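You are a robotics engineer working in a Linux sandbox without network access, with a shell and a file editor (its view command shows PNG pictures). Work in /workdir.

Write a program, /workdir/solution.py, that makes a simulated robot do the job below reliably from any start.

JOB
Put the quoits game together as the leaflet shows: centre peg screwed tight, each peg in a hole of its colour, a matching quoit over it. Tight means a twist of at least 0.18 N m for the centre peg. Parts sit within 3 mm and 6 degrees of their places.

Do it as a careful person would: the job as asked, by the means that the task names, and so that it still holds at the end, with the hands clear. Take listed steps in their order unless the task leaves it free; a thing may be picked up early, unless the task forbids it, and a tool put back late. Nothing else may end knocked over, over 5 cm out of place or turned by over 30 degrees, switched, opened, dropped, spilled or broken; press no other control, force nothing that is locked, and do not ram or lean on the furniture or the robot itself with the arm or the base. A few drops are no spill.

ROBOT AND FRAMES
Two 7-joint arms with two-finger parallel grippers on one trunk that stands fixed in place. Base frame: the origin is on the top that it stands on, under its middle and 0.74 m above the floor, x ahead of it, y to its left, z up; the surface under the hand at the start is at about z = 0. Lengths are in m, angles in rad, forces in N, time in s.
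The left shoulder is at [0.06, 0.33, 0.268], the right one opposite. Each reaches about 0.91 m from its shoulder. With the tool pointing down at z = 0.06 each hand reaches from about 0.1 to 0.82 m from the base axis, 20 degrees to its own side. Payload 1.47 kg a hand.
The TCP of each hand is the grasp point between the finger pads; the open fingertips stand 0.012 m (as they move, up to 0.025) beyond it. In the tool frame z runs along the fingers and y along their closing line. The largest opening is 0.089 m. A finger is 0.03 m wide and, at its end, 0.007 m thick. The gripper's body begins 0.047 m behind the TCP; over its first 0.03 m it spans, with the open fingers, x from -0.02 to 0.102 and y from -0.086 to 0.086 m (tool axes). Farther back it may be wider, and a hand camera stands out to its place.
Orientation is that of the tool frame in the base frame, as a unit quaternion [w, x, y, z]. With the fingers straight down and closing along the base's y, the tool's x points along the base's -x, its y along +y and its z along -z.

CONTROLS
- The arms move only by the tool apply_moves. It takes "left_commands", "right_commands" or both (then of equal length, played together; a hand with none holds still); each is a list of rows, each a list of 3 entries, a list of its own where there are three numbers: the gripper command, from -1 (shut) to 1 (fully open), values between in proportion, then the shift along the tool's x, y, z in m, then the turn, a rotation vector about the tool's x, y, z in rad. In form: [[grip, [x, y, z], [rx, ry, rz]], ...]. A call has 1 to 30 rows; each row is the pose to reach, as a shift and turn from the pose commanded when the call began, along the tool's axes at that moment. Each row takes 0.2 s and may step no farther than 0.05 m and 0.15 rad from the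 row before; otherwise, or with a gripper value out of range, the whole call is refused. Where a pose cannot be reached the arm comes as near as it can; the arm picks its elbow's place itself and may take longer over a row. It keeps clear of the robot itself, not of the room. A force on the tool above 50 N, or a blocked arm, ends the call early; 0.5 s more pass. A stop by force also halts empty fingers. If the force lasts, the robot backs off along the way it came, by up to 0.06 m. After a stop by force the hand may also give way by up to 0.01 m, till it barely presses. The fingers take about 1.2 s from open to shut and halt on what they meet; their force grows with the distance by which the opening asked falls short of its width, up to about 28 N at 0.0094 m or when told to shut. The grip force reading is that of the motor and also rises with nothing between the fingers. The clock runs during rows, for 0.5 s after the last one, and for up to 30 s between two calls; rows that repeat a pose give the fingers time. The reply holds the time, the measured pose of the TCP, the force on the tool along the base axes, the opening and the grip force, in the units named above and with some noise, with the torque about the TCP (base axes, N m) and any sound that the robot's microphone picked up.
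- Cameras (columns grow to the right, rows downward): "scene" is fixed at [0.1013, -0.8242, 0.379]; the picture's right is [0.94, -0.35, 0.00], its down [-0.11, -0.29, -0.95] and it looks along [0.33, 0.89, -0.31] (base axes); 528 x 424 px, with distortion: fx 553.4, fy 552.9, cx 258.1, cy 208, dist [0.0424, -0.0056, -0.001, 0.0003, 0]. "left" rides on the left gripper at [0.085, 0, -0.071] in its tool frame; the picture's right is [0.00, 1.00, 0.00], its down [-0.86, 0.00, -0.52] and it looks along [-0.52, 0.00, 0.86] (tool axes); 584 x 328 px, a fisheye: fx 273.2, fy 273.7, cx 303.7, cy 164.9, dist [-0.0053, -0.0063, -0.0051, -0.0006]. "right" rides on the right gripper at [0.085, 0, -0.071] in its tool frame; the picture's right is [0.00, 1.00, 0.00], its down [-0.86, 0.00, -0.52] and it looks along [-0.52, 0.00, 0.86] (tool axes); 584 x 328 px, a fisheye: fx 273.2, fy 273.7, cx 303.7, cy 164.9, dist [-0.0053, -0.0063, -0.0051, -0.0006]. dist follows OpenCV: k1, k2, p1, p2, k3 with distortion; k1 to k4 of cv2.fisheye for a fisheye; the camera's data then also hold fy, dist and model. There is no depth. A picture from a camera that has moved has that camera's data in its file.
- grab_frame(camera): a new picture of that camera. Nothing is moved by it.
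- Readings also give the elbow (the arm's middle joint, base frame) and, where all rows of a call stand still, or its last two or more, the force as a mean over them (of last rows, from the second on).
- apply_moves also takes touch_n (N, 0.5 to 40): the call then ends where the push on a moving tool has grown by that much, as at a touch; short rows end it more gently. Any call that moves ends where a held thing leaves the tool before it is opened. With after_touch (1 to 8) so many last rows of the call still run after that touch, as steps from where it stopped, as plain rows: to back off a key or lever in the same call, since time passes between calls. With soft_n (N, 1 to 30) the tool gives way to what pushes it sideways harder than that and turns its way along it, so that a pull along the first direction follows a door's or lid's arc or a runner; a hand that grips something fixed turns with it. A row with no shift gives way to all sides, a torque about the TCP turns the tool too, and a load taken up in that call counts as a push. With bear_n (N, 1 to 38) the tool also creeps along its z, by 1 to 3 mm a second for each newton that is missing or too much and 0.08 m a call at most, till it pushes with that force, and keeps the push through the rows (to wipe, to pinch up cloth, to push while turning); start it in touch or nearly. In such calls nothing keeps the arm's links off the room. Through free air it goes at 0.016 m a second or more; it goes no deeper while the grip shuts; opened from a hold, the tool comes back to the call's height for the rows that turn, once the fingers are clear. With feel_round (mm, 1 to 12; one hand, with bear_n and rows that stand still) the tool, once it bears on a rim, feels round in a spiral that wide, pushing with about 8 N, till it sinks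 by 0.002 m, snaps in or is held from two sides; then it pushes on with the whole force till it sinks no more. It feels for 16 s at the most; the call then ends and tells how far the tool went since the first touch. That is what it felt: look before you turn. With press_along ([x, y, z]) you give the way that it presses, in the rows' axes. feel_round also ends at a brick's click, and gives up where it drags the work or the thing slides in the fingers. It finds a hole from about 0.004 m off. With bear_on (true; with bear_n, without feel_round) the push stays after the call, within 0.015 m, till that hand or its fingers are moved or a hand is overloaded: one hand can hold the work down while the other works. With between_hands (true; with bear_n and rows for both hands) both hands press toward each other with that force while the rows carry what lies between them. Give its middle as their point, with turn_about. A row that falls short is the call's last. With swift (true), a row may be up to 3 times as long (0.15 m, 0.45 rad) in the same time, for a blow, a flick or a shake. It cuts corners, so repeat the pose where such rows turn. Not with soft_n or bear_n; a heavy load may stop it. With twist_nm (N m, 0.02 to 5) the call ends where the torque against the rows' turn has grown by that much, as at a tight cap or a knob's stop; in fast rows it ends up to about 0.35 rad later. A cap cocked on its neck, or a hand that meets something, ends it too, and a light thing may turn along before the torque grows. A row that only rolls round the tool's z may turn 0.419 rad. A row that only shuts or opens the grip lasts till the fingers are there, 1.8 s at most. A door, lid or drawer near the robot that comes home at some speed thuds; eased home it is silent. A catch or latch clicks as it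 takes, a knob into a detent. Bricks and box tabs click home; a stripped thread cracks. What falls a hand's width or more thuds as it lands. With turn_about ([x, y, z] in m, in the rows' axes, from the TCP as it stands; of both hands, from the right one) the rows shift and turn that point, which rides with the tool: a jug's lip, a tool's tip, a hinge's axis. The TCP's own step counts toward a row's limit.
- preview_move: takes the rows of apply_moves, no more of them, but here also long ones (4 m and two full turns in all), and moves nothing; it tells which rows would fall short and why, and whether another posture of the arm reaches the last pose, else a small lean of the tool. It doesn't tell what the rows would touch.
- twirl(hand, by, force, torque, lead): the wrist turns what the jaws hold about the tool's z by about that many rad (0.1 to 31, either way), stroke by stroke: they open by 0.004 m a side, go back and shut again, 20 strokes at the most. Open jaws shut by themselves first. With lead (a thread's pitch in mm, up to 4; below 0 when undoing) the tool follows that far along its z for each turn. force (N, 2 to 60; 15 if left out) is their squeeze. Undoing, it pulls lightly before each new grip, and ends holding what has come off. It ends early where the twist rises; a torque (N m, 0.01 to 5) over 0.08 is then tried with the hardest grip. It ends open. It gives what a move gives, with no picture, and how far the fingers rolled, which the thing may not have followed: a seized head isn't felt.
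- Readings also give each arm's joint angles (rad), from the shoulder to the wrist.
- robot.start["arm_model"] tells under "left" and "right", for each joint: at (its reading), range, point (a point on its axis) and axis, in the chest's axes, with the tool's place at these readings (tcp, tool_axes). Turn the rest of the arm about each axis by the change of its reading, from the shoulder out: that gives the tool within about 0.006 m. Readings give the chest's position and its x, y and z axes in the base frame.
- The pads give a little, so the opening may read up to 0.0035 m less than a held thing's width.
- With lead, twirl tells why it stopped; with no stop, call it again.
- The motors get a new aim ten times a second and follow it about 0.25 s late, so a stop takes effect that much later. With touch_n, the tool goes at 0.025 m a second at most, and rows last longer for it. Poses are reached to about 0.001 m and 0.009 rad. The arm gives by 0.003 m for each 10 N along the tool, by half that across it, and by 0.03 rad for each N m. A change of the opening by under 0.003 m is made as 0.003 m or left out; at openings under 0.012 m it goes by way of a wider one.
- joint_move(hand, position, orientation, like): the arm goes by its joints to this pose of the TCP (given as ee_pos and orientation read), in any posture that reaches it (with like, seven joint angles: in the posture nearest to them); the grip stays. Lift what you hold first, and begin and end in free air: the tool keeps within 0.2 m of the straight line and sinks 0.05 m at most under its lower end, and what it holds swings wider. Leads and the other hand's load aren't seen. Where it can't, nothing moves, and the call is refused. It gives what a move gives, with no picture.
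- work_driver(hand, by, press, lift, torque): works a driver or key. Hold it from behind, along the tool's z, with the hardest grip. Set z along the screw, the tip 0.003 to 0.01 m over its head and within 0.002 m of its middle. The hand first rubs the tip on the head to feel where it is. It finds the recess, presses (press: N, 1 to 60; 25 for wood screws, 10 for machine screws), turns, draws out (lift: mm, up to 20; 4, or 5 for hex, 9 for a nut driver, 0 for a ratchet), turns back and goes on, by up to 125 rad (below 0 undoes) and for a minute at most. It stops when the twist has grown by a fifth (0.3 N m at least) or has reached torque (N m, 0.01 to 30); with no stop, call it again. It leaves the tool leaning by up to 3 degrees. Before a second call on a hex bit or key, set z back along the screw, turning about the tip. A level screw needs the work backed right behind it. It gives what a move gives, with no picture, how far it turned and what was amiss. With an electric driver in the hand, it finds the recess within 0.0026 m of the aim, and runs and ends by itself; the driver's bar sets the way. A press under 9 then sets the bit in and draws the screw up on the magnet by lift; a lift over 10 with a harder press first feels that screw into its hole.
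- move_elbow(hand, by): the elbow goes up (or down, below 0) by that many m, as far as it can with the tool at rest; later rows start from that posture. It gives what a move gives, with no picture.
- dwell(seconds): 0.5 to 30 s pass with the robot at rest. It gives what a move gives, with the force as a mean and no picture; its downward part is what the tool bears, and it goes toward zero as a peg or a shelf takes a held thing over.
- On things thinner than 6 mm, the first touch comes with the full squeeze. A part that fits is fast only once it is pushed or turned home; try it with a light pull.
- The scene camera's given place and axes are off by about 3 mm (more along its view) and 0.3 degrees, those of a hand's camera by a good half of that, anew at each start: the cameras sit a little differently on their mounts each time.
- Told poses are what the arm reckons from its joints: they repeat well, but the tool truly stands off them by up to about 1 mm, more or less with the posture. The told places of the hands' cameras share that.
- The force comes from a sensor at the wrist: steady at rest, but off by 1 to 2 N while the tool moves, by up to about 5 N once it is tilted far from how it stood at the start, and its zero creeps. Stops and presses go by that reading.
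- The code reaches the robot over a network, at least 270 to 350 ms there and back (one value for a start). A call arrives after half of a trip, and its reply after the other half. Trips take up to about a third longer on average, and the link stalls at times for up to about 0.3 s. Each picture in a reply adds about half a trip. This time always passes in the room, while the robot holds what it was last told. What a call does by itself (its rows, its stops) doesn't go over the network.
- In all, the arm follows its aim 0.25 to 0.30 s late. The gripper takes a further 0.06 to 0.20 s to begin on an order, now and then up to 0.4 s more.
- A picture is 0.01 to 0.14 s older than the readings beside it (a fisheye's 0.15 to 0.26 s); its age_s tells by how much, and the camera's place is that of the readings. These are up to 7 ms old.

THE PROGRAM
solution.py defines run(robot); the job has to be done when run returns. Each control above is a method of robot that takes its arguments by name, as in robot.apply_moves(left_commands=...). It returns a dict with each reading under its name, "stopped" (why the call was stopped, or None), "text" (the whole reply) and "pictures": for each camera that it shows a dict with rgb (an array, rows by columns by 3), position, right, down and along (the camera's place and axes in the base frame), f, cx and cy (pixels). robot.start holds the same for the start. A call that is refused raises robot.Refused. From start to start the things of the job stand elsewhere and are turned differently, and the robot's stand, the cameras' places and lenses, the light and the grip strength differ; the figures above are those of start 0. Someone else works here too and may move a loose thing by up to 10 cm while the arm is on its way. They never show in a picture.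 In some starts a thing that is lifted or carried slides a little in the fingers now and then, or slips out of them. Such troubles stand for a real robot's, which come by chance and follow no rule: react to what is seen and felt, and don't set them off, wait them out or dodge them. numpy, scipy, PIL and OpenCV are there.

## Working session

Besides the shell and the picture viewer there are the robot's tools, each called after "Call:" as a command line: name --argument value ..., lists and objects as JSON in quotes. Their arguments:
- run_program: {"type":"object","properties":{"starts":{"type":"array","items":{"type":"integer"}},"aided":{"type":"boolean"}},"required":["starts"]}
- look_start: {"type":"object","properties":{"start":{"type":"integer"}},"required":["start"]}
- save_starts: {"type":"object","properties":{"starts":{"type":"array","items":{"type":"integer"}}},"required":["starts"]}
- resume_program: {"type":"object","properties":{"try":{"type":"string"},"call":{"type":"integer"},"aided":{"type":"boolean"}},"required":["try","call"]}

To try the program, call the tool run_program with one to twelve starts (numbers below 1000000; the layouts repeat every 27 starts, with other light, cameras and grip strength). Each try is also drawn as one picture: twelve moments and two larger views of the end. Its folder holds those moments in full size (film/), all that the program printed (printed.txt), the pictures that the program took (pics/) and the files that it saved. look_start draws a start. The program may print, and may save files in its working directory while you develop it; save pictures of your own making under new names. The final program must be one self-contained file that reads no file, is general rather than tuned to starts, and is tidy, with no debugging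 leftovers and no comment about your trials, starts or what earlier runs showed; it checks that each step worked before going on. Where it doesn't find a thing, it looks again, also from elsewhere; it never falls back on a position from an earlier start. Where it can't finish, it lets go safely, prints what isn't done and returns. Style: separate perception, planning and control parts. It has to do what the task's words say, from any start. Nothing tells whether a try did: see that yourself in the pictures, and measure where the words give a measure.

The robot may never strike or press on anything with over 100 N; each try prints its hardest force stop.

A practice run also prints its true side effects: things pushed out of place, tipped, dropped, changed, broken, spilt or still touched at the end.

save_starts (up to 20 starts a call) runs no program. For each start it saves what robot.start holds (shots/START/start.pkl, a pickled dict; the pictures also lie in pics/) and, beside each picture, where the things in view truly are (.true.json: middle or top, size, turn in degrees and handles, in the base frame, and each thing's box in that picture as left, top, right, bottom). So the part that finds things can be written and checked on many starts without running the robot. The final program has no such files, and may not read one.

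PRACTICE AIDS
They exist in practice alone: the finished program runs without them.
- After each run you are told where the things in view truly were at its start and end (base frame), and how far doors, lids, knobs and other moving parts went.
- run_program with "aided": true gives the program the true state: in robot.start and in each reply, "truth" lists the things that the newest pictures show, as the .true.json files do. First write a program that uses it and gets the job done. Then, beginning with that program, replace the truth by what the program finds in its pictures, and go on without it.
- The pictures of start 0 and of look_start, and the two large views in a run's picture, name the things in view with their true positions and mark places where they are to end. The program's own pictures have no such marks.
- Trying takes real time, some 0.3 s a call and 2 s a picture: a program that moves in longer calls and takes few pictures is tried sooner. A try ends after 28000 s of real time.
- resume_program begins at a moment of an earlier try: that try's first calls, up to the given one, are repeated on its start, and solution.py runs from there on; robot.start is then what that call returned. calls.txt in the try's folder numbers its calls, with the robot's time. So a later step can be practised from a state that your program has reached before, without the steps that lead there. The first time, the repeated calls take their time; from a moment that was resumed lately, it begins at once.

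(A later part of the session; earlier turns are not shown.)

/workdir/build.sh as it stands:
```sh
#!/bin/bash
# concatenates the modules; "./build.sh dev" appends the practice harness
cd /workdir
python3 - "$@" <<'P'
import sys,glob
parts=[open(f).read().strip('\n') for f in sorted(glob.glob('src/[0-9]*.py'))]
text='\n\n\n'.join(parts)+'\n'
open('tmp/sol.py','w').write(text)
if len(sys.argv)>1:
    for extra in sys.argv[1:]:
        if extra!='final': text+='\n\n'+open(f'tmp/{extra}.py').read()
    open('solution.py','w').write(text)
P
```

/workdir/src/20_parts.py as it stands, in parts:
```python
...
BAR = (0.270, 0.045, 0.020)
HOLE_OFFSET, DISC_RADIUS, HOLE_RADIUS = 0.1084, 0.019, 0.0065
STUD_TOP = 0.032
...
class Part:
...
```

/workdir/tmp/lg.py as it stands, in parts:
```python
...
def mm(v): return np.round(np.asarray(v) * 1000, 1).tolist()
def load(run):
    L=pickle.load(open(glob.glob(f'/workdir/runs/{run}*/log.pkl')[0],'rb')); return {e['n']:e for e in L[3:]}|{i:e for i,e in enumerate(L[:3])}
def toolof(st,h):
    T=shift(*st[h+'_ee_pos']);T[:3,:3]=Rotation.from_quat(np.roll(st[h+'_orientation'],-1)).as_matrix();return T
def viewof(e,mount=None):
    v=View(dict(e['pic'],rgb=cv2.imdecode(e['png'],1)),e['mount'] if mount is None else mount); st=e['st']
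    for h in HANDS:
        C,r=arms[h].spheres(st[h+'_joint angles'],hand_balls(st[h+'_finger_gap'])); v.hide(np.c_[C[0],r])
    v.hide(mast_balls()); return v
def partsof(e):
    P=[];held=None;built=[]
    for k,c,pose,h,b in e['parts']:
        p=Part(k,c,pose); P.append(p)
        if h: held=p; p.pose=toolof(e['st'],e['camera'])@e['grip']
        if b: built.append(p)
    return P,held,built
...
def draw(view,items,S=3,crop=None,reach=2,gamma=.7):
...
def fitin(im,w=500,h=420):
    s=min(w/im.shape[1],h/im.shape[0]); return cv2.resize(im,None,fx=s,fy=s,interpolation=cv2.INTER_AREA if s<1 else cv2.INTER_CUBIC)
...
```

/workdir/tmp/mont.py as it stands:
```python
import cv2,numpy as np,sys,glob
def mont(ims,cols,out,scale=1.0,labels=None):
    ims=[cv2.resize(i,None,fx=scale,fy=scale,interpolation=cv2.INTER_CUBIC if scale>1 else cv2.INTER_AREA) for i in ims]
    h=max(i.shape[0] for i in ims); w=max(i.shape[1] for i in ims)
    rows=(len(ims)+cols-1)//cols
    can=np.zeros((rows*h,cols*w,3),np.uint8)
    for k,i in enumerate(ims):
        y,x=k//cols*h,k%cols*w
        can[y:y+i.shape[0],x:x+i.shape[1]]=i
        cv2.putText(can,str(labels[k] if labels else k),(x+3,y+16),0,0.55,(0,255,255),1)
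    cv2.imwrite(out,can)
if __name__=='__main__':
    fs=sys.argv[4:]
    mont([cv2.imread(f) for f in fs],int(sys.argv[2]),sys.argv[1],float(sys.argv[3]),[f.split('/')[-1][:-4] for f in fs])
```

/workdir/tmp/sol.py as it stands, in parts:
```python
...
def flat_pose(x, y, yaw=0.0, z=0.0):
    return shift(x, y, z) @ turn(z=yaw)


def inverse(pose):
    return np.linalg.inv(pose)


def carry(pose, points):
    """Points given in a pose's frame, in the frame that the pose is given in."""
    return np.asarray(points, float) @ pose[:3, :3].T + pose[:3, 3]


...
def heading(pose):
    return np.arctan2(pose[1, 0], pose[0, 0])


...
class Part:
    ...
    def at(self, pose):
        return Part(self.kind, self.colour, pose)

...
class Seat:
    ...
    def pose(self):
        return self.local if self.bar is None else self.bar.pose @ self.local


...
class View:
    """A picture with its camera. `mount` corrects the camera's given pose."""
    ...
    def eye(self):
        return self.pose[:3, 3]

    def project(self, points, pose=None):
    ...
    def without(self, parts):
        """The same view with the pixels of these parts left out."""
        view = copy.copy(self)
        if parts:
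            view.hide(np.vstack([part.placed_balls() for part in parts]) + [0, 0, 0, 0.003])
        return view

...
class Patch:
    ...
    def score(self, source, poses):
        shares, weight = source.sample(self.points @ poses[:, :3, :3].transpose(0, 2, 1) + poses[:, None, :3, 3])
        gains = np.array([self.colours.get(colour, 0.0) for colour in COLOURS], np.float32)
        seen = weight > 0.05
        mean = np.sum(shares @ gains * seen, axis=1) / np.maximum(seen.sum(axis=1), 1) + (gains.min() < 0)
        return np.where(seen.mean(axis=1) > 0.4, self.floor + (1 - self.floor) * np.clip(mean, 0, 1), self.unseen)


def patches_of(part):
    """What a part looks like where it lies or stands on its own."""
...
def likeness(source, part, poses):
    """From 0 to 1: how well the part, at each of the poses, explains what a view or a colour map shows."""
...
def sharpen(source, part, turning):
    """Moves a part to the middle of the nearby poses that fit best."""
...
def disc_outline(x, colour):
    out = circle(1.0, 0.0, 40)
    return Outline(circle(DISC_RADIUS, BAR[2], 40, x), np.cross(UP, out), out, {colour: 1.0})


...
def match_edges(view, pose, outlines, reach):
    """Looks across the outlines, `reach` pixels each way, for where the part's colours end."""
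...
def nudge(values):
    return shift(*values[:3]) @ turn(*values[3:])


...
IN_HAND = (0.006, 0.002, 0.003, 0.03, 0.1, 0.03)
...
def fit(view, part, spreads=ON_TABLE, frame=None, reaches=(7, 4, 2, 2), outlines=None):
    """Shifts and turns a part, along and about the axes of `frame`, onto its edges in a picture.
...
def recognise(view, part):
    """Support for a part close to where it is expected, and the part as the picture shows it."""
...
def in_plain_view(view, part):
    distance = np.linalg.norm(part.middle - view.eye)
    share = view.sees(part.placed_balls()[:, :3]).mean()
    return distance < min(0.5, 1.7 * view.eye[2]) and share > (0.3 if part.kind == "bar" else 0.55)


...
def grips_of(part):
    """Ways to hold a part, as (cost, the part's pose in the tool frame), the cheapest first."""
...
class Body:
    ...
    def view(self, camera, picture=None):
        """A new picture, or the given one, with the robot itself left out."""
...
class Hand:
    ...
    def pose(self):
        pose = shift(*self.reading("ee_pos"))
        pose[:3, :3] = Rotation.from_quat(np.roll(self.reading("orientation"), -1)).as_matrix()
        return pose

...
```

View /workdir/tmp/a.jpg

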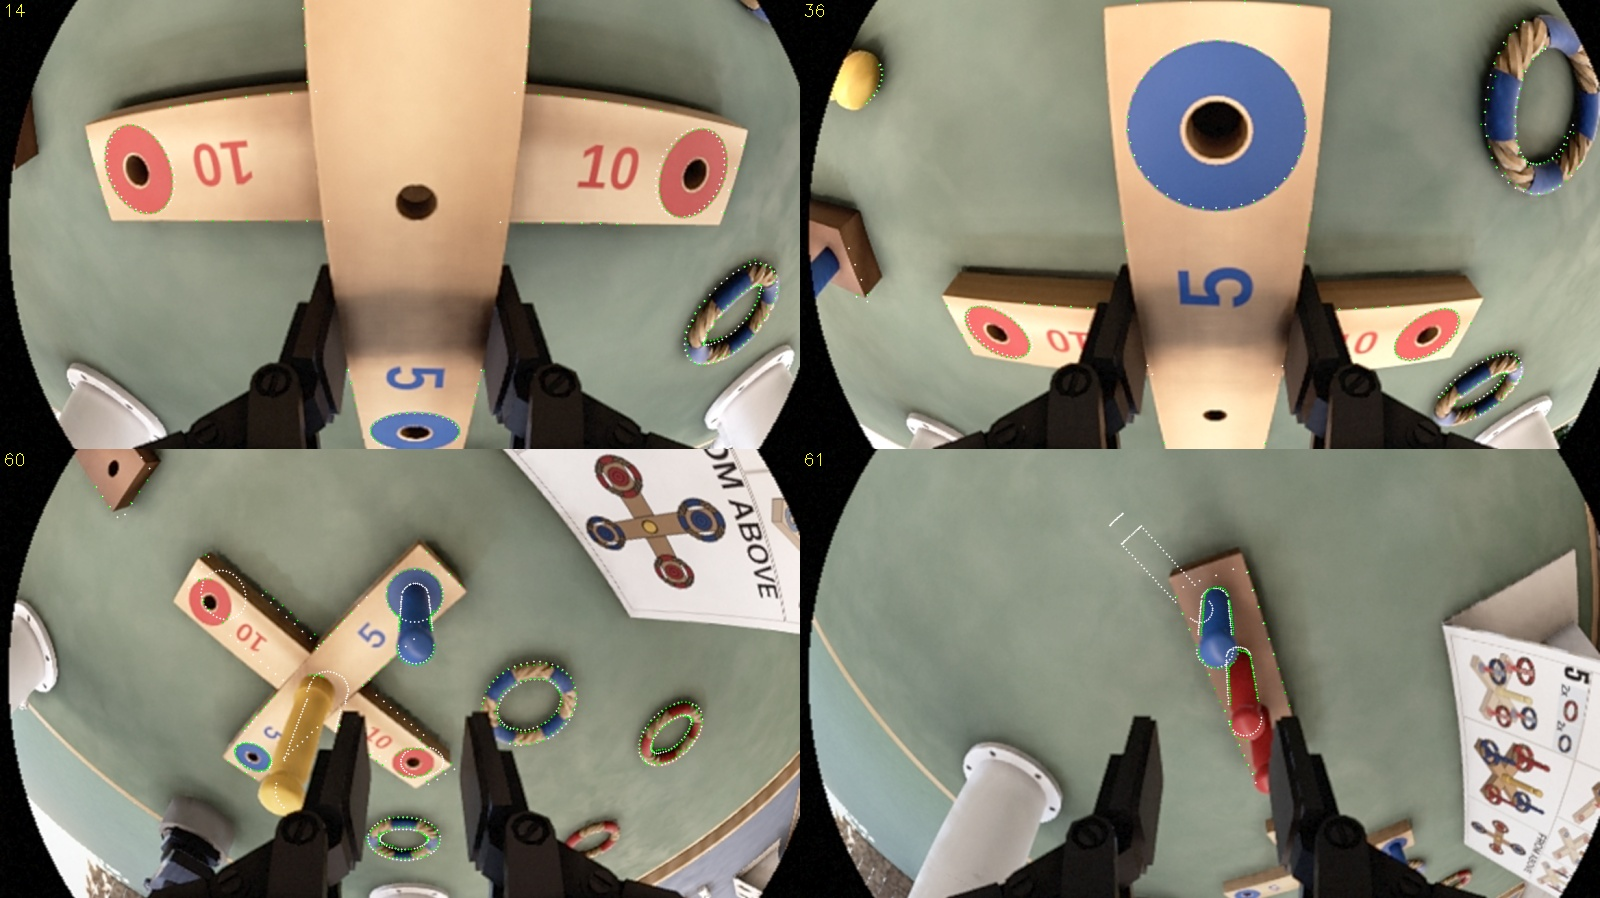

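```bash
cd /workdir && sed -i 's/HOLE_OFFSET, DISC_RADIUS, HOLE_RADIUS = 0.1084/HOLE_OFFSET, DISC_RADIUS, HOLE_RADIUS = 0.108/' src/20_parts.py && ./build.sh && cat > tmp/c3.py <<'E'
from lg import *
from scipy.optimize import least_squares
def obs_bar(v,bar):
    out=[]
    for side in (1,-1):
        c=carry(bar.pose,[side*HOLE_OFFSET,0,.02])
        if np.linalg.norm(c-v.eye)>.5: continue
        o=[disc_outline(side*HOLE_OFFSET,bar.colour)]
        s,b=fit(v,bar,(.01,.01,0,0,0,0),reaches=(8,5,3,2,2),outlines=o)
        e=match_edges(v,b.pose,o,2)
        if s>.8 and len(e.points)>30: out.append((side,e))
    return out
def bundle(obs,nb,p0,label):
    # obs: (group, side, edges)
    def res(x,free):
        y=np.zeros(10); y[free]=x[:len(free)]; poses=[p0[g]@flat_pose(*x[len(free)+3*g:len(free)+3*g+3]) for g in range(nb)]; R=[]
        for g,side,e in obs:
            c=np.array([side*HOLE_OFFSET,0,.02]); P=c+(e.points-c)*(1+y[7]/DISC_RADIUS)+[side*y[8],0,y[6]]
            uv=e.view.project(carry(poses[g],P),e.view.given@nudge(y[:6])); uv=(uv-e.view.centre)*(1+y[9])+e.view.centre
            R.append(np.sum((uv-e.found)*e.normals,axis=1)*e.weights**.5)
        return np.concatenate(R+[y[:3]/.003*.3,y[3:6]/.005*.3,[y[6]/.003*.3]])
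    for free in ([0,1,2,3,4,5,7],[0,1,2,3,4,5,6,7],[0,1,2,3,4,5,7,8],[0,1,2,3,4,5,7,9],[6,7]):
        r=least_squares(res,np.zeros(len(free)+3*nb),args=(free,),x_scale=1e-3,loss='soft_l1',f_scale=.5)
        y=np.zeros(10); y[free]=r.x[:len(free)]
        print(label,free,'rms %.3f'%np.sqrt(np.mean(r.fun**2)),'mount',mm(y[:6]),'dz,dr,doff,df',mm(y[6:]))
if __name__=='__main__':
  L=load('012')
  for cam,groups in (('right',[[4,6,8,9,13,14,15,16,17,18,19,22,23,24],[28,31,35,36],[57,58,59,60]]),('left',[[45,46,47],[48,49],[56]])):
    obs=[];p0=[]
    for g,ns in enumerate(groups):
        for n in ns:
            e=L[n]; v=viewof(e); P,held,built=partsof(e)
            if held: v=v.without([held])
            t=[t for t in e['truth'] if t['name']=='lower bar'][0]; bar=Part('bar','red',flat_pose(*t['centre'][:2],np.radians(t['yaw'])))
            obs+=[(g,s,ed) for s,ed in obs_bar(v,bar)]
        p0.append(bar.pose)
    bundle(obs,len(p0),p0,cam)
  for r,cam,ns in (('006','left',[4,5,7]),('006','right',[0,1])):
    L=pickle.load(open(glob.glob(f'/workdir/runs/{r}*/log.pkl')[0],'rb'))
    obs=[];p0=[]
    for n in ns:
        c,st,pic,tag=L[n]; v=View(pic); T=[t for t in st.get('truth',[]) if t['name']=='lower bar']
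        if not T: print('no truth',list(st)[:5]); continue
        t=T[0]; bar=Part('bar','red',flat_pose(*t['centre'][:2],np.radians(t['yaw'])))
        o=obs_bar(v,bar); obs+=[(len(p0),s,ed) for s,ed in o]; p0.append(bar.pose); print(n,t['centre'],len(o))
    if obs: bundle(obs,len(p0),p0,r+cam)
E
cd tmp && python3 c3.py
```

```text
right [0, 1, 2, 3, 4, 5, 7] rms 0.404 mount [-0.2, -0.4, 1.4, -0.4, 2.0, 1.0] dz,dr,doff,df [0.0, -0.3, 0.0, 0.0]
right [0, 1, 2, 3, 4, 5, 6, 7] rms 0.403 mount [-0.2, -0.0, 0.8, -0.3, 2.2, 0.1] dz,dr,doff,df [0.7, -0.3, 0.0, 0.0]
right [0, 1, 2, 3, 4, 5, 7, 8] rms 0.404 mount [-0.2, -0.4, 1.4, -0.4, 2.1, 1.0] dz,dr,doff,df [0.0, -0.3, -0.1, 0.0]
right [0, 1, 2, 3, 4, 5, 7, 9] rms 0.402 mount [-0.2, -0.4, 1.7, -0.5, 1.8, 1.3] dz,dr,doff,df [0.0, -0.2, 0.0, -1.6]
right [6, 7] rms 0.569 mount [0.0, 0.0, 0.0, 0.0, 0.0, 0.0] dz,dr,doff,df [1.2, -0.2, 0.0, 0.0]
left [0, 1, 2, 3, 4, 5, 7] rms 0.151 mount [-1.8, -1.4, 1.0, -2.4, 11.9, -10.9] dz,dr,doff,df [0.0, -0.3, 0.0, 0.0]
left [0, 1, 2, 3, 4, 5, 6, 7] rms 0.151 mount [-1.6, -2.0, 1.7, -2.7, 12.2, -11.0] dz,dr,doff,df [-0.9, -0.3, 0.0, 0.0]
left [0, 1, 2, 3, 4, 5, 7, 8] rms 0.145 mount [-1.6, -1.2, 1.8, -1.4, 12.5, -12.1] dz,dr,doff,df [0.0, -0.4, -0.3, 0.0]
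left [0, 1, 2, 3, 4, 5, 7, 9] rms 0.136 mount [-1.7, -1.7, 2.3, -3.1, 10.4, -8.1] dz,dr,doff,df [0.0, -0.3, 0.0, -5.9]
left [6, 7] rms 0.190 mount [0.0, 0.0, 0.0, 0.0, 0.0, 0.0] dz,dr,doff,df [1.5, -0.4, 0.0, 0.0]
4 [0.335, -0.145, 0.016] 2
5 [0.335, -0.146, 0.016] 1
7 [0.334, -0.143, 0.016] 2
006left [0, 1, 2, 3, 4, 5, 7] rms 0.124 mount [0.6, 1.0, -0.8, -0.1, 2.5, 1.2] dz,dr,doff,df [0.0, -0.2, 0.0, 0.0]
006left [0, 1, 2, 3, 4, 5, 6, 7] rms 0.124 mount [0.6, 0.7, -0.3, -0.1, 2.5, 1.2] dz,dr,doff,df [-0.6, -0.2, 0.0, 0.0]
006left [0, 1, 2, 3, 4, 5, 7, 8] rms 0.121 mount [0.1, 0.8, -0.8, -0.0, 2.3, 1.2] dz,dr,doff,df [0.0, -0.2, -0.2, 0.0]
006left [0, 1, 2, 3, 4, 5, 7, 9] rms 0.123 mount [0.4, 0.9, -0.7, -0.4, 2.5, 1.2] dz,dr,doff,df [0.0, -0.2, 0.0, -1.1]
006left [6, 7] rms 0.153 mount [0.0, 0.0, 0.0, 0.0, 0.0, 0.0] dz,dr,doff,df [-1.2, -0.2, 0.0, 0.0]
0 [0.346, 0.04, 0.096] 0
1 [0.335, -0.145, 0.016] 1
006right [0, 1, 2, 3, 4, 5, 7] rms 0.128 mount [0.0, -0.0, -0.0, -0.2, -0.7, -0.4] dz,dr,doff,df [0.0, -0.1, 0.0, 0.0]
006right [0, 1, 2, 3, 4, 5, 6, 7] rms 0.128 mount [0.0, -0.0, -0.0, -0.2, -0.7, -0.4] dz,dr,doff,df [0.0, -0.1, 0.0, 0.0]
006right [0, 1, 2, 3, 4, 5, 7, 8] rms 0.128 mount [-0.0, -0.0, 0.0, -0.2, -0.7, -0.4] dz,dr,doff,df [0.0, -0.1, -0.8, 0.0]
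006right [0, 1, 2, 3, 4, 5, 7, 9] rms 0.128 mount [0.0, -0.0, 0.0, 0.0, -0.6, -0.3] dz,dr,doff,df [0.0, 1.5, 0.0, -14.4]
006right [6, 7] rms 0.128 mount [0.0, 0.0, 0.0, 0.0, 0.0, 0.0] dz,dr,doff,df [0.0, -0.1, 0.0, 0.0]
```

```bash
cd /workdir && cat > tmp/jumps.py <<'E'
from lg import *
L=load(sys.argv[1]); prev={}
for n in sorted(L):
    e=L[n]; P,held,built=partsof(e) if e['parts'] else ([],None,[])
    cur={}
    for t in e['truth']: cur.setdefault(t['name'],[]).append(t)
    for name,ts in cur.items():
        for t in ts:
            if name in prev:
                d=min(np.linalg.norm(np.subtract(t['centre'],p['centre'])) for p in prev[name])
                if d>.006 and not (held and name.endswith(held.name)): print(n,name,t['centre'],t['yaw'],t['tilt'],'d',round(d,3))
    for name,ts in cur.items(): prev[name]=(ts+prev.get(name,[]))[:2 if name.split()[0] in('red','blue') else 1] if len(ts)==1 and name.split()[0] in('red','blue') and not any(np.linalg.norm(np.subtract(ts[0]['centre'],p['centre']))<.006 for p in prev.get(name,[])) else (ts if len(ts)==2 or name.split()[0] not in ('red','blue') else prev[name])
E
cd tmp; python3 jumps.py 012 | head -60; grep -v "miss aim\|seat True\|in hand" ../runs/012_start21/printed.txt | cut -c1-190 | sed -n 16,75p
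```

```text
11 red quoit [0.507, -0.297, 0.007] -122.0 0 d 0.105
21 upper bar [0.626, -0.348, 0.01] 60.0 0 d 0.105
30 upper bar [0.625, -0.373, 0.01] 61.0 0 d 0.105
33 upper bar [0.581, -0.453, 0.01] -120.0 0 d 0.105
37 upper bar [0.298, 0.019, 0.01] -2.0 0 d 0.034
39 centre peg [0.445, 0.314, 0.013] -34.0 91 d 0.098
43 centre peg [0.501, 0.376, 0.059] -98.0 0 d 0.103
48 centre peg [0.3, 0.017, 0.083] -160.0 0 d 0.014
60 blue peg [0.416, 0.008, 0.053] -116.0 0 d 0.023
64 blue peg [0.201, 0.01, 0.053] 168.0 0 d 0.025
74 red peg [0.428, 0.174, 0.048] 156.0 1 d 0.105
83 red peg [0.426, 0.174, 0.048] 140.0 0 d 0.105
92 red peg [0.126, -0.077, 0.048] 95.0 0 d 0.105
95 red peg [0.125, -0.076, 0.048] 65.0 0 d 0.106
104 red peg [0.127, -0.075, 0.048] 110.0 1 d 0.105
113 red peg [0.453, 0.151, 0.048] 169.0 0 d 0.105
122 red peg [0.128, -0.076, 0.048] 124.0 1 d 0.105
131 red peg [0.125, -0.076, 0.048] 64.0 0 d 0.105
140 red peg [0.453, 0.148, 0.048] 109.0 0 d 0.105
149 red peg [0.452, 0.151, 0.048] 153.0 0 d 0.105
158 red peg [0.126, -0.075, 0.048] 106.0 0 d 0.105
163 red peg [0.327, 0.118, 0.068] -122.0 1 d 0.017
168 red peg [0.306, -0.1, 0.053] 62.0 0 d 0.019
[  80  100 p12 c35]   took True 0.0449 27.2
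[  80  100 p12 c35]  BRING [[0.298, 0.02]]
[  84  108 p13 c38]   track lb[-0.7,0.3,-0.0]y0.3 bq[-1.6,-0.4,-0.0]
[  87  110 p13 c39]   q [ 1.  -0.1  0.1  2.4  0.   0.8  1.1]
Trouble: the upper bar does not go into its place
[ 240  310 p19 c134] PUT BACK
[ 240  311 p19 c134]  BRING [[0.625, -0.35]]
[ 247  322 p20 c137]   track rq[-0.7,1.5,0.0]
[ 249  324 p20 c138]   q [-0.1  0.4  0.   1.9 -0.   0.9 -1.1]
[ 257  334 p20 c141]   let go at [625.4, -349.4, 2.1] F [0.3, -0.1, -0.5]
[ 261  338 p20 c143] TAKE upper bar right cost 1.8 at [ 0.625 -0.349  0.01 ] tilt 0 q [-0.1  0.4 -0.   1.9 -0.   0.9 -1.2]
[ 264  342 p21 c146]   track ub[0.1,-1.3,-0.0]y0.1 rq[-0.6,0.9,0.0]
[ 277  354 p21 c150]   took True 0.0449 27.2
[ 277  354 p21 c150]  BRING [[0.3, 0.022]]
[ 281  362 p22 c153]   track lb[0.1,1.6,-0.0]y0.2 cp[2.0,0.9,0.3]t92/91.3 bp[1.4,3.6,0.0] bq[0.9,-1.1,0.0]
[ 283  364 p22 c154]   q [ 0.8  0.1  0.1  2.3 -0.   0.8 -2.2]
Trouble: the upper bar does not go into its place
[ 436  566 p28 c250] PUT BACK
[ 436  568 p28 c250]  BRING [[0.625, -0.375]]
[ 441  577 p29 c253]   track rq[-0.9,1.4,0.0]
[ 443  579 p29 c254]   q [-0.1  0.4 -0.   1.9 -0.   0.9 -1.2]
[ 451  591 p29 c257]   let go at [624.7, -374.5, 1.5] F [0.2, 0.0, -0.1]
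[ 455  596 p29 c259] TAKE upper bar right cost 2.3 at [ 0.625 -0.374  0.01 ] tilt 0 q [-0.   0.5 -0.   1.7 -0.   1.  -1.1]
[ 458  600 p30 c262]   track ub[0.2,-0.1,-0.0]y-0.7 rq[-0.9,1.2,0.0]
[ 470  612 p30 c266]   took True 0.0449 27.2
[ 470  612 p30 c266]  BRING [[0.299, 0.024]]
Trouble: the upper bar is not seen in the fingers
[ 478  625 p31 c270] PUT BACK
[ 478  626 p31 c270]  BRING [[0.625, -0.375]]
[ 484  637 p32 c273]   track rq[1.5,0.7,0.0] rq[0.3,1.0,0.0]
[ 487  640 p32 c274]   q [-0.3  0.3 -0.   2.   0.   0.9  1.8]
[ 495  649 p32 c277]   let go at [625.4, -375.2, 1.0] F [0.4, -0.1, -1.1]
[ 499  653 p32 c279] TAKE upper bar right cost 2.3 at [ 0.625 -0.375  0.01 ] tilt 0 q [-0.2  0.4  0.   1.9 -0.   0.9  1.9]
[ 502  657 p33 c282]   track rq[0.0,2.5,0.0] ub[0.1,1.6,-0.0]y-0.2
[ 502  657 p33 c282]   took False 0.0663 0.0
[ 502  657 p33 c282] TAKE upper bar right cost 2.3 at [ 0.581 -0.451  0.01 ] tilt 0 q [-0.3  0.3  0.   2.  -0.   0.9  1.8]
[ 506  661 p34 c285]   track ub[-0.3,1.0,-0.0]y-0.2 rq[-1.7,1.6,0.0]
[ 519  673 p34 c289]   took True 0.0449 27.5
[ 519  673 p34 c289]  BRING [[0.299, 0.024]]
[ 524  680 p35 c292]   track lb[-1.2,-0.8,0.0]y0.2 bp[0.2,1.4,0.0] bq[-0.3,-1.6,0.0] cp[0.6,-1.0,0.3]t92/91.3
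[ 527  683 p35 c293]   q [ 0.8  0.1  0.1  2.3 -0.   0.8  0.9]
[ 558  728 p36 c309]   let go at [297.3, 19.3, 0.5] F [0.4, -0.4, -1.1]
[ 562  732 p37 c312]   track lb[-0.7,0.6,0.0]y0.0 ub[-0.5,0.9,0.0]y0.1 bp[0.1,3.0,0.0] bq[-0.1,-1.1,0.0] cp[0.7,0.1,0.3]t92/91.3
[ 562  732 p37 c312]   seated upper bar 0.93 off [0.2, 0.3] lean 0.0 [-0.5,0.9,-0.0]y0.1
[ 562  732 p37 c312] SHIFT centre peg
[ 562  733 p37 c312] TAKE centre peg left cost 1.0 at [0.457 0.217 0.014] tilt 45 q [ 0.7  0.1  0.   2.3 -0.9  1.1  2.4]
[ 581  747 p37 c320]    JM off [-0.38  0.    0.38 -0.    0.    0.   -0.  ] [-0.17 -0.    0.    2.19 -0.65  1.26  1.78]
[ 585  751 p38 c322]   track cp[-0.2,-1.0,0.3]t92/91.3 rp[-0.9,0.0,0.0] rp[-0.5,0.5,0.0] bp[-1.1,-0.6,0.0] bp[-0.5,1.2,0.0] h[-0.5,-0.7,-0.0]y-0.6
Trouble: the fingers did not close on the centre peg
[ 603  765 p38 c327] SHIFT centre peg
[ 603  766 p38 c327] TAKE centre peg right cost 3.7 at [0.456 0.216 0.014] tilt 45 q [ 0.5  0.5  0.3  2.  -0.8 -0.2  0.4]
[ 620  782 p39 c335]   track rp[-2.9,2.1,0.0] rp[-2.6,3.0,0.0] bp[-2.9,1.1,0.0] bp[-2.5,3.8,0.0] h[-0.1,-0.3,-0.0]y-0.6 cp[-0.9,1.2,1.3]t91/91.3
[ 620  782 p39 c335]   took False 0.0462 0.1
[ 620  782 p39 c335] SHIFT centre peg
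[ 620  782 p39 c335] TAKE centre peg left cost 3.7 at [0.444 0.315 0.014] tilt 14 q [ 0.1 -0.   0.   2.3 -0.1  1.1 -2. ]
[ 637  796 p39 c342]    JM off [-0.43  0.    0.43 -0.01  0.    0.01 -0.  ] [ 0.13 -0.    0.01  2.31 -0.13  1.06 -1.98]
[ 637  798 p40 c343]   track cp[0.1,0.3,1.3]t91/91.3 rp[-1.2,1.5,0.0] rp[-0.8,2.1,0.0] bp[-1.4,0.6,0.0] bp[-0.8,2.9,0.0] h[-0.6,-0.3,-0.0]y-0.5
Trouble: the fingers met something on their way down to the centre peg
[ 652  808 p40 c346] SHIFT centre peg
[ 652  809 p40 c346] TAKE centre peg left cost 4.4 at [0.445 0.314 0.014] tilt 38 q [ 0.4 -0.1  0.   2.5 -0.8  1.   1.8]
```

```bash
cd /workdir/tmp && python3 lg.py 012 9,10,30,31,38,40 3 600; python3 - <<'E'
from lg import *
L=load('012')
for n in (9,10,11,30,31,32,33,38,39,40,41,42):
    e=L[n]; h=e['camera']; T=toolof(e['st'],h)
    print(n,h,mm(T[:3,3]),[(t['name'],t['centre'],t['yaw'],t['tilt']) for t in e['truth'] if t['name'] in (('red quoit',) if n<12 else ('upper bar',) if n<35 else ('centre peg','peg holder'))])
E
sed -n 1,24p ../runs/012_start21/calls.txt | cut -c1-200
```

```text
9 right [450.2, 84.2, 134.4] [('red quoit', [0.345, -0.402, 0.007], -68.0, 0), ('red quoit', [0.431, 0.051, 0.007], -90.0, 0)]
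10 right [539.3, -279.6, 135.2] [('red quoit', [0.345, -0.402, 0.007], -68.0, 0), ('red quoit', [0.508, -0.296, 0.112], -122.0, 0)]
11 right [538.8, -279.8, 135.8] [('red quoit', [0.345, -0.402, 0.007], -68.0, 0), ('red quoit', [0.507, -0.297, 0.007], -122.0, 0)]
30 right [647.4, -335.0, 131.3] [('upper bar', [0.625, -0.373, 0.01], 61.0, 0)]
31 right [433.9, 19.8, 129.7] [('upper bar', [0.388, 0.021, 0.115], -2.0, 0)]
32 right [557.0, -491.4, 129.8] [('upper bar', [0.58, -0.453, 0.115], -120.0, 0)]
33 right [603.0, -413.8, 130.5] [('upper bar', [0.581, -0.453, 0.01], -120.0, 0)]
38 left [447.3, 197.5, 135.8] [('centre peg', [0.456, 0.217, 0.014], -116.0, 92), ('peg holder', [0.358, 0.328, 0.011], -100.0, 0)]
39 right [444.0, 196.7, 134.9] [('centre peg', [0.445, 0.314, 0.013], -34.0, 91), ('peg holder', [0.358, 0.328, 0.011], -100.0, 0)]
40 left [437.8, 300.7, 132.1] [('centre peg', [0.445, 0.314, 0.013], -34.0, 91), ('peg holder', [0.358, 0.328, 0.011], -100.0, 0)]
41 left [436.6, 295.8, 136.4] [('centre peg', [0.445, 0.314, 0.013], -34.0, 91), ('peg holder', [0.358, 0.328, 0.011], -100.0, 0)]
42 left [514.2, 389.2, 183.4] [('centre peg', [0.499, 0.375, 0.162], -98.0, 0), ('peg holder', [0.358, 0.328, 0.011], -100.0, 0)]
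1 1.9 s apply_moves
2 2.3 s grab_frame
3 3.0 s grab_frame
4 5.1 s apply_moves
5 5.6 s grab_frame
6 6.2 s grab_frame
7 8.4 s apply_moves
8 8.8 s grab_frame
9 9.4 s grab_frame
10 20.4 s apply_moves
11 23.3 s joint_move
12 25.4 s joint_move
13 25.8 s grab_frame
14 27.5 s apply_moves
15 33.0 s apply_moves
16 35.0 s apply_moves
17 37.1 s apply_moves
18 39.8 s joint_move
19 40.2 s grab_frame
20 43.0 s apply_moves
21 47.9 s apply_moves
22 49.2 s apply_moves
23 51.5 s apply_moves
24 53.0 s apply_moves
```

View /workdir/tmp/a.jpg

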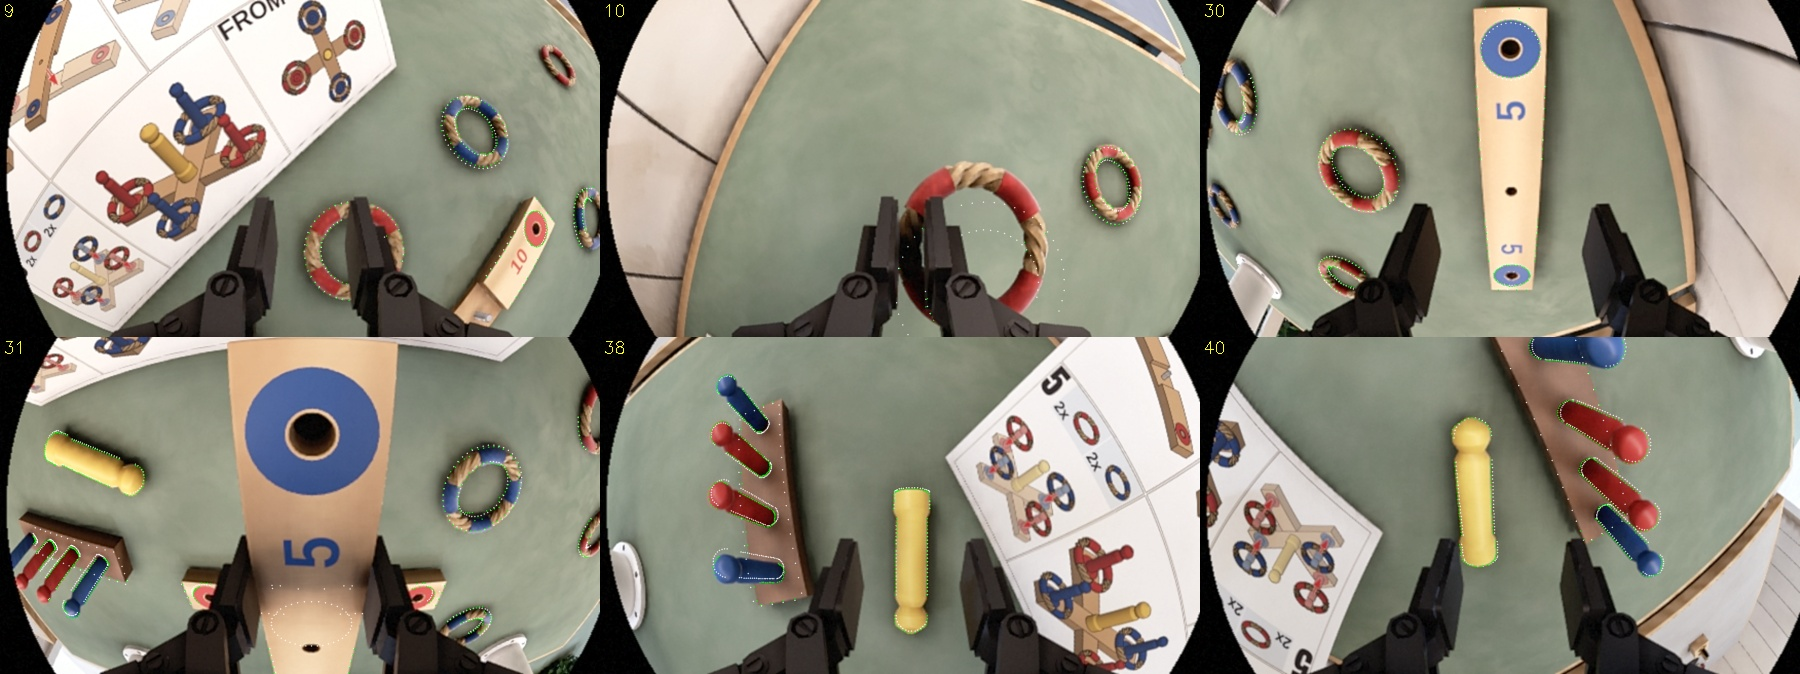

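```bash
cd /workdir/tmp && cat > c4.py <<'E'
from lg import *
L=load('012')
for n in (56,57,58,59,60,61,62,169):
    e=L[n]; v=viewof(e); P,held,built=partsof(e)
    if held: v=v.without([held])
    bare=v.without([p for p in built if p.kind!='bar'])
    T={t['name']:t for t in e['truth']}
    for p in P:
        if p is held or (p in built and p.kind!='bar'): continue
        vv=bare if p in built else v
        if not in_plain_view(vv,p): continue
        s,q=sharpen(vv,p,p.kind in('bar','holder') or p.lying); f=recognise(vv,p)
        t=min([t for t in e['truth'] if t['name'].endswith(p.name if p.kind!='holder' else 'holder')] or [dict(centre=[0,0,0])],key=lambda t:np.linalg.norm(t['centre']-p.middle))
        print(n,p.name,'prior',mm((p.middle-t['centre'])[:2]),'like %.2f'%likeness(vv,p,p.pose[None])[0],[round(float(pa.score(vv,p.pose[None])[0]),2) for pa in patches_of(p)],'sharp %.2f'%s,mm((q.middle-t['centre'])[:2]),'fit %.2f'%f[0],mm((f[1].middle-t['centre'])[:2]), 'yaw %.1f %.1f %.1f'%tuple(np.degrees([heading(x.pose) for x in (p,q,f[1])])) if p.kind=='bar' else '')
E
python3 c4.py; python3 lg.py 012 57,58,59,62,169,44 3 600
```

```text
56 lower bar prior [-1.3, -0.3] like 0.81 [1.0, 1.0, 0.84, 0.96, 1.0, 1.0] sharp 1.00 [-1.8, 0.3] fit 0.95 [-1.9, -1.1] yaw -94.6 -92.3 -91.6
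56 upper bar prior [-9.6, 5.5] like 0.12 [0.53, 0.68, 0.45, 0.87, 0.87, 1.0] sharp 1.00 [-3.5, 0.7] fit 0.91 [-0.4, -0.4] yaw 178.0 179.2 179.6
57 upper bar prior [-9.6, 6.6] like 0.06 [0.49, 0.6, 0.38, 0.88, 0.56, 1.0] sharp 0.61 [-2.4, -0.6] fit 0.88 [-0.3, -0.7] yaw -178.9 179.1 179.3
57 red peg prior [-0.6, 2.3] like 0.67 [1.0, 1.0, 1.0, 1.0, 0.67] sharp 0.99 [-3.2, 2.9] fit 0.88 [-0.3, 1.6] 
57 blue peg prior [0.2, 2.2] like 0.73 [1.0, 1.0, 1.0, 0.75, 0.98] sharp 0.87 [0.0, -1.3] fit 1.00 [-0.3, -1.4] 
57 holder prior [-1.9, -10.3] like 0.82 [0.82, 1.0, 1.0, 1.0] sharp 0.88 [-1.4, -9.2] fit 1.18 [-1.4, -9.2] 
58 lower bar prior [8.9, -6.4] like 0.23 [0.63, 0.8, 0.63, 1.0, 0.71, 1.0] sharp 0.75 [3.9, -0.6] fit 0.97 [-0.1, 1.9] yaw -93.2 -90.8 -91.1
58 upper bar prior [-0.6, -0.8] like 0.72 [1.0, 1.0, 1.0, 0.72, 1.0, 1.0] sharp 0.90 [-0.3, 1.9] fit 0.81 [-0.1, 1.5] yaw 179.4 178.4 179.1
58 red quoit prior [0.0, 2.5] like 0.90 [1.0, 1.0, 0.9, 1.0] sharp 0.93 [-0.5, 3.5] fit 0.78 [-0.6, -0.2] 
58 blue quoit prior [-0.1, -1.1] like 0.95 [1.0, 0.96, 0.98, 1.0] sharp 0.97 [1.1, 1.4] fit 0.73 [-0.5, -0.3] 
59 lower bar prior [8.9, -4.4] like 0.07 [0.38, 0.8, 0.38, 0.83, 0.69, 1.0] sharp 0.78 [5.8, 1.4] fit 0.98 [-0.2, 2.1] yaw -93.4 -90.4 -90.9
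59 upper bar prior [-0.5, 1.2] like 0.88 [1.0, 1.0, 1.0, 1.0, 0.88, 1.0] sharp 1.00 [-0.5, -0.1] fit 0.65 [0.1, 2.8] yaw 179.2 179.2 178.2
59 blue quoit prior [-0.5, -0.3] like 0.87 [1.0, 0.93, 0.94, 1.0] sharp 0.99 [1.7, 2.1] fit 0.72 [-0.7, -0.5] 
60 lower bar prior [8.9, -4.4] like 0.11 [0.54, 0.7, 0.39, 0.87, 0.85, 1.0] sharp 0.99 [2.8, 0.2] fit 0.96 [-0.2, 1.5] yaw -93.4 -91.8 -91.6
60 upper bar prior [-0.4, 1.1] like 0.80 [1.0, 1.0, 1.0, 0.8, 1.0, 1.0] sharp 0.89 [-0.5, 0.9] fit 0.86 [-0.0, 1.5] yaw 179.2 179.1 179.0
60 blue peg prior [0.1, 0.1] like 0.65 [1.0, 1.0, 1.0, 0.65, 1.0] sharp 0.82 [-2.9, -2.9] fit 0.49 [-0.8, -0.5] 
60 blue quoit prior [-0.5, -0.3] like 0.91 [1.0, 0.95, 0.95, 1.0] sharp 0.96 [0.5, 2.2] fit 0.67 [-0.6, 0.4] 
61 red peg prior [-14.9, 81.8] like 0.00 [0.0, 0.0, 0.4, 0.77, 1.0] sharp 0.00 [-14.9, 81.8] fit 0.00 [-14.9, 81.8] 
61 red peg prior [-0.3, 1.6] like 0.56 [1.0, 1.0, 1.0, 0.65, 0.86] sharp 0.82 [-3.1, 0.9] fit 0.72 [-1.3, -1.6] 
61 blue peg prior [-2.4, -0.8] like 0.74 [1.0, 1.0, 1.0, 0.74, 1.0] sharp 0.83 [-1.2, -3.0] fit 0.92 [-1.3, -1.6] 
61 holder prior [-1.4, -9.2] like 0.38 [0.76, 1.0, 1.0, 0.5] sharp 0.85 [-0.8, -4.6] fit 1.15 [-0.8, -4.6] 
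62 lower bar prior [8.8, -4.2] like 0.04 [0.38, 0.8, 0.38, 0.59, 0.65, 1.0] sharp 0.80 [3.8, -1.9] fit 0.97 [-1.1, 0.2] yaw -93.5 -91.1 -91.9
62 upper bar prior [-0.4, 1.4] like 0.72 [1.0, 1.0, 0.8, 1.0, 1.0, 0.9] sharp 0.80 [-1.1, -0.1] fit 1.00 [-1.1, -0.4] yaw 179.0 179.7 179.3
62 red peg prior [-3.7, -9.9] like 0.00 [1.0, 1.0, 0.0, 0.73, 0.8] sharp 0.60 [-6.9, -13.9] fit 0.91 [2.0, 11.0] 
62 blue quoit prior [-2.0, -0.8] like 0.96 [1.0, 0.97, 0.98, 1.0] sharp 0.99 [-0.3, 0.4] fit 0.78 [-1.5, -1.6] 
```

View /workdir/tmp/a.jpg

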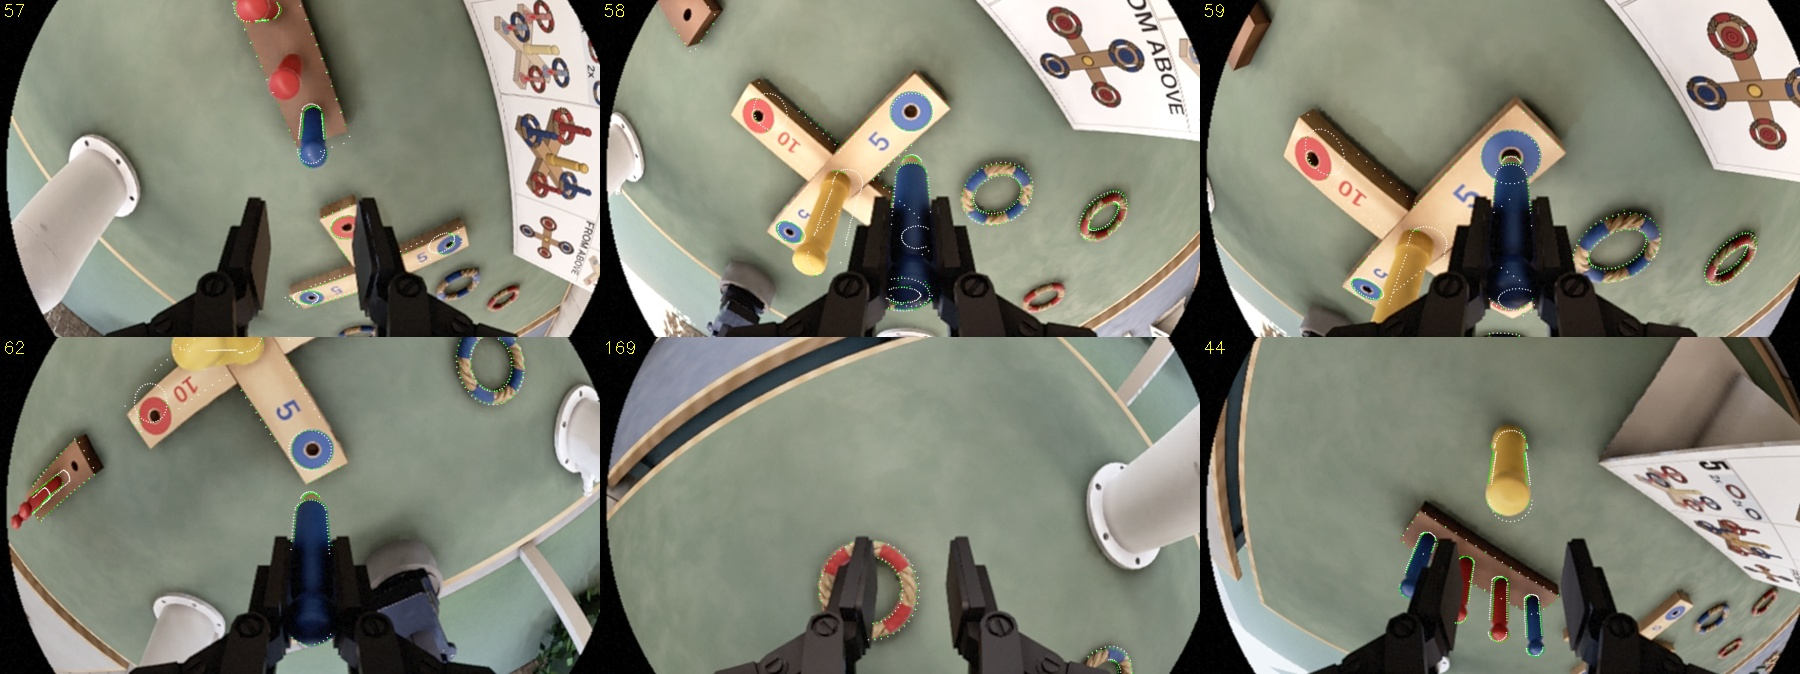

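```bash
cd /workdir/tmp && cat > c5.py <<'E'
from lg import *
import sol
L=load('012'); ims=[]
for n in (42,45,46,47,58,59,62,63,66,67,68,69):
    e=L[n]; v=viewof(e); P,held,built=partsof(e)
    if not held: print(n,'none'); continue
    tool=toolof(e['st'],e['camera']); g=e['grip']
    t=min([t for t in e['truth'] if t['name']==held.name],key=lambda t:np.linalg.norm(t['centre']-held.middle))
    nominal=held.at(tool@grips_of(held.at(np.eye(4)))[0][1]) if n>42 else held
    out=[]
    for sp in (IN_HAND,(0.003,0.002,0.002,0.01,0.03,0.0),(0.003,0.002,0.002,0.0,0.0,0.0)):
        s,q=fit(v,nominal,sp,tool); loc=inverse(tool)@q.pose
        place=q.pose[:3,3]; z0=nominal.pose[2,3]; slid=place+(place-v.eye)*(z0-place[2])/(place[2]-v.eye[2])
        out.append('%.2f tip %s axis %s slid %s'%(s,mm(loc[:3,3]),np.degrees(loc[:2,2]).round(1).tolist(),mm(carry(inverse(tool),slid)[:2])))
    print(n,held.name,'truth mid in tool',mm(carry(inverse(tool),t['centre'])),t['tilt'],'\n   ','\n    '.join(out))
    if n in (45,46,47,59,63,68): ims.append(fitin(draw(v,[fit(v,nominal,IN_HAND,tool)[1]],4,(230,100,380,328)),400,600))
mont(ims,6,'/workdir/tmp/a.jpg')
E
python3 c5.py
```

```text
42 centre peg truth mid in tool [6.2, -0.8, 29.2] 0 
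    0.71 tip [52.8, 0.0, 62.8] axis [-47.6, -0.0] slid [52.8, 0.0]
    0.72 tip [52.8, 0.1, 62.6] axis [-47.6, -0.0] slid [52.8, 0.1]
    0.71 tip [52.8, 0.1, 62.7] axis [-47.6, 0.0] slid [52.8, 0.1]
45 centre peg truth mid in tool [2.0, -1.4, 17.8] 0 
    0.74 tip [0.4, -0.2, 77.0] axis [-0.4, 1.3] slid [0.4, -0.2]
    0.68 tip [0.4, -0.1, 77.0] axis [-0.4, 0.1] slid [0.4, -0.1]
    0.65 tip [0.2, -0.0, 77.3] axis [-0.0, -0.0] slid [0.3, -0.0]
46 centre peg truth mid in tool [2.1, -0.3, 18.0] 1 
    0.75 tip [-0.3, 0.4, 79.2] axis [-1.4, 0.0] slid [0.9, 0.4]
    0.73 tip [-0.2, 0.3, 78.6] axis [-0.5, 0.0] slid [0.7, 0.3]
    0.72 tip [-0.2, 0.3, 78.6] axis [-0.0, 0.0] slid [0.7, 0.3]
47 centre peg truth mid in tool [1.9, 0.1, 17.9] 3 
    0.83 tip [-0.4, 0.8, 79.0] axis [-0.8, -0.3] slid [0.7, 0.8]
    0.78 tip [-0.1, 0.6, 78.1] axis [-0.2, -0.1] slid [0.6, 0.6]
    0.76 tip [-0.0, 0.5, 77.9] axis [-0.0, -0.0] slid [0.5, 0.5]
58 blue peg truth mid in tool [0.3, -0.2, 29.0] 0 
    0.80 tip [0.7, -0.6, 73.2] axis [1.7, 0.2] slid [-1.5, -0.6]
    0.80 tip [0.1, -0.6, 74.6] axis [0.6, 0.2] slid [-1.3, -0.6]
    0.80 tip [-0.1, -0.5, 75.2] axis [0.0, -0.0] slid [-1.2, -0.5]
59 blue peg truth mid in tool [1.0, 0.1, 29.2] 2 
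    0.63 tip [3.1, -0.6, 78.3] axis [-5.8, 0.6] slid [3.8, -0.6]
    0.62 tip [1.0, -0.5, 76.0] axis [-1.1, 0.4] slid [0.4, -0.5]
    0.58 tip [1.0, -0.2, 75.4] axis [-0.0, -0.0] slid [0.0, -0.2]
62 blue peg truth mid in tool [2.4, -0.4, 29.4] 0 
    0.89 tip [0.0, 0.9, 75.9] axis [1.2, -0.1] slid [-0.7, 0.9]
    0.85 tip [-0.4, 0.9, 76.6] axis [0.5, -0.1] slid [-0.6, 0.9]
    0.77 tip [-0.7, 0.8, 77.3] axis [0.0, -0.0] slid [-0.6, 0.8]
63 blue peg truth mid in tool [1.9, -0.1, 29.0] 1 
    0.64 tip [0.4, 0.8, 77.0] axis [-0.7, -0.1] slid [0.4, 0.8]
    0.66 tip [0.5, 0.8, 76.8] axis [-0.4, -0.0] slid [0.4, 0.8]
    0.65 tip [0.6, 0.8, 76.4] axis [-0.0, 0.0] slid [0.2, 0.8]
66 red peg truth mid in tool [2.1, -0.1, 30.3] 0 
    0.91 tip [-0.1, 0.5, 77.4] axis [0.3, 0.2] slid [0.1, 0.5]
    0.89 tip [-0.2, 0.5, 77.5] axis [0.2, 0.1] slid [0.2, 0.5]
    0.88 tip [-0.3, 0.6, 77.8] axis [-0.0, -0.0] slid [0.2, 0.6]
67 red peg truth mid in tool [2.2, -0.6, 30.3] 1 
    0.65 tip [0.8, 0.4, 76.3] axis [1.1, 0.2] slid [0.4, 0.4]
    0.66 tip [0.5, 0.4, 77.0] axis [0.6, 0.1] slid [0.5, 0.4]
    0.65 tip [0.2, 0.5, 77.7] axis [0.0, 0.0] slid [0.6, 0.5]
68 red peg truth mid in tool [2.0, -0.4, 30.2] 2 
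    0.62 tip [0.8, 0.8, 76.0] axis [1.4, 0.1] slid [0.2, 0.8]
    0.61 tip [0.5, 0.8, 76.8] axis [0.7, 0.1] slid [0.4, 0.8]
    0.62 tip [0.2, 0.9, 77.6] axis [-0.0, -0.0] slid [0.5, 0.9]
69 red peg truth mid in tool [2.5, 0.2, 29.9] 1 
    0.61 tip [0.6, 0.9, 76.3] axis [1.3, 0.0] slid [0.2, 0.9]
    0.62 tip [0.3, 0.9, 76.9] axis [0.8, 0.0] slid [0.3, 0.9]
    0.62 tip [-0.0, 0.9, 77.7] axis [0.0, -0.0] slid [0.4, 0.9]
```

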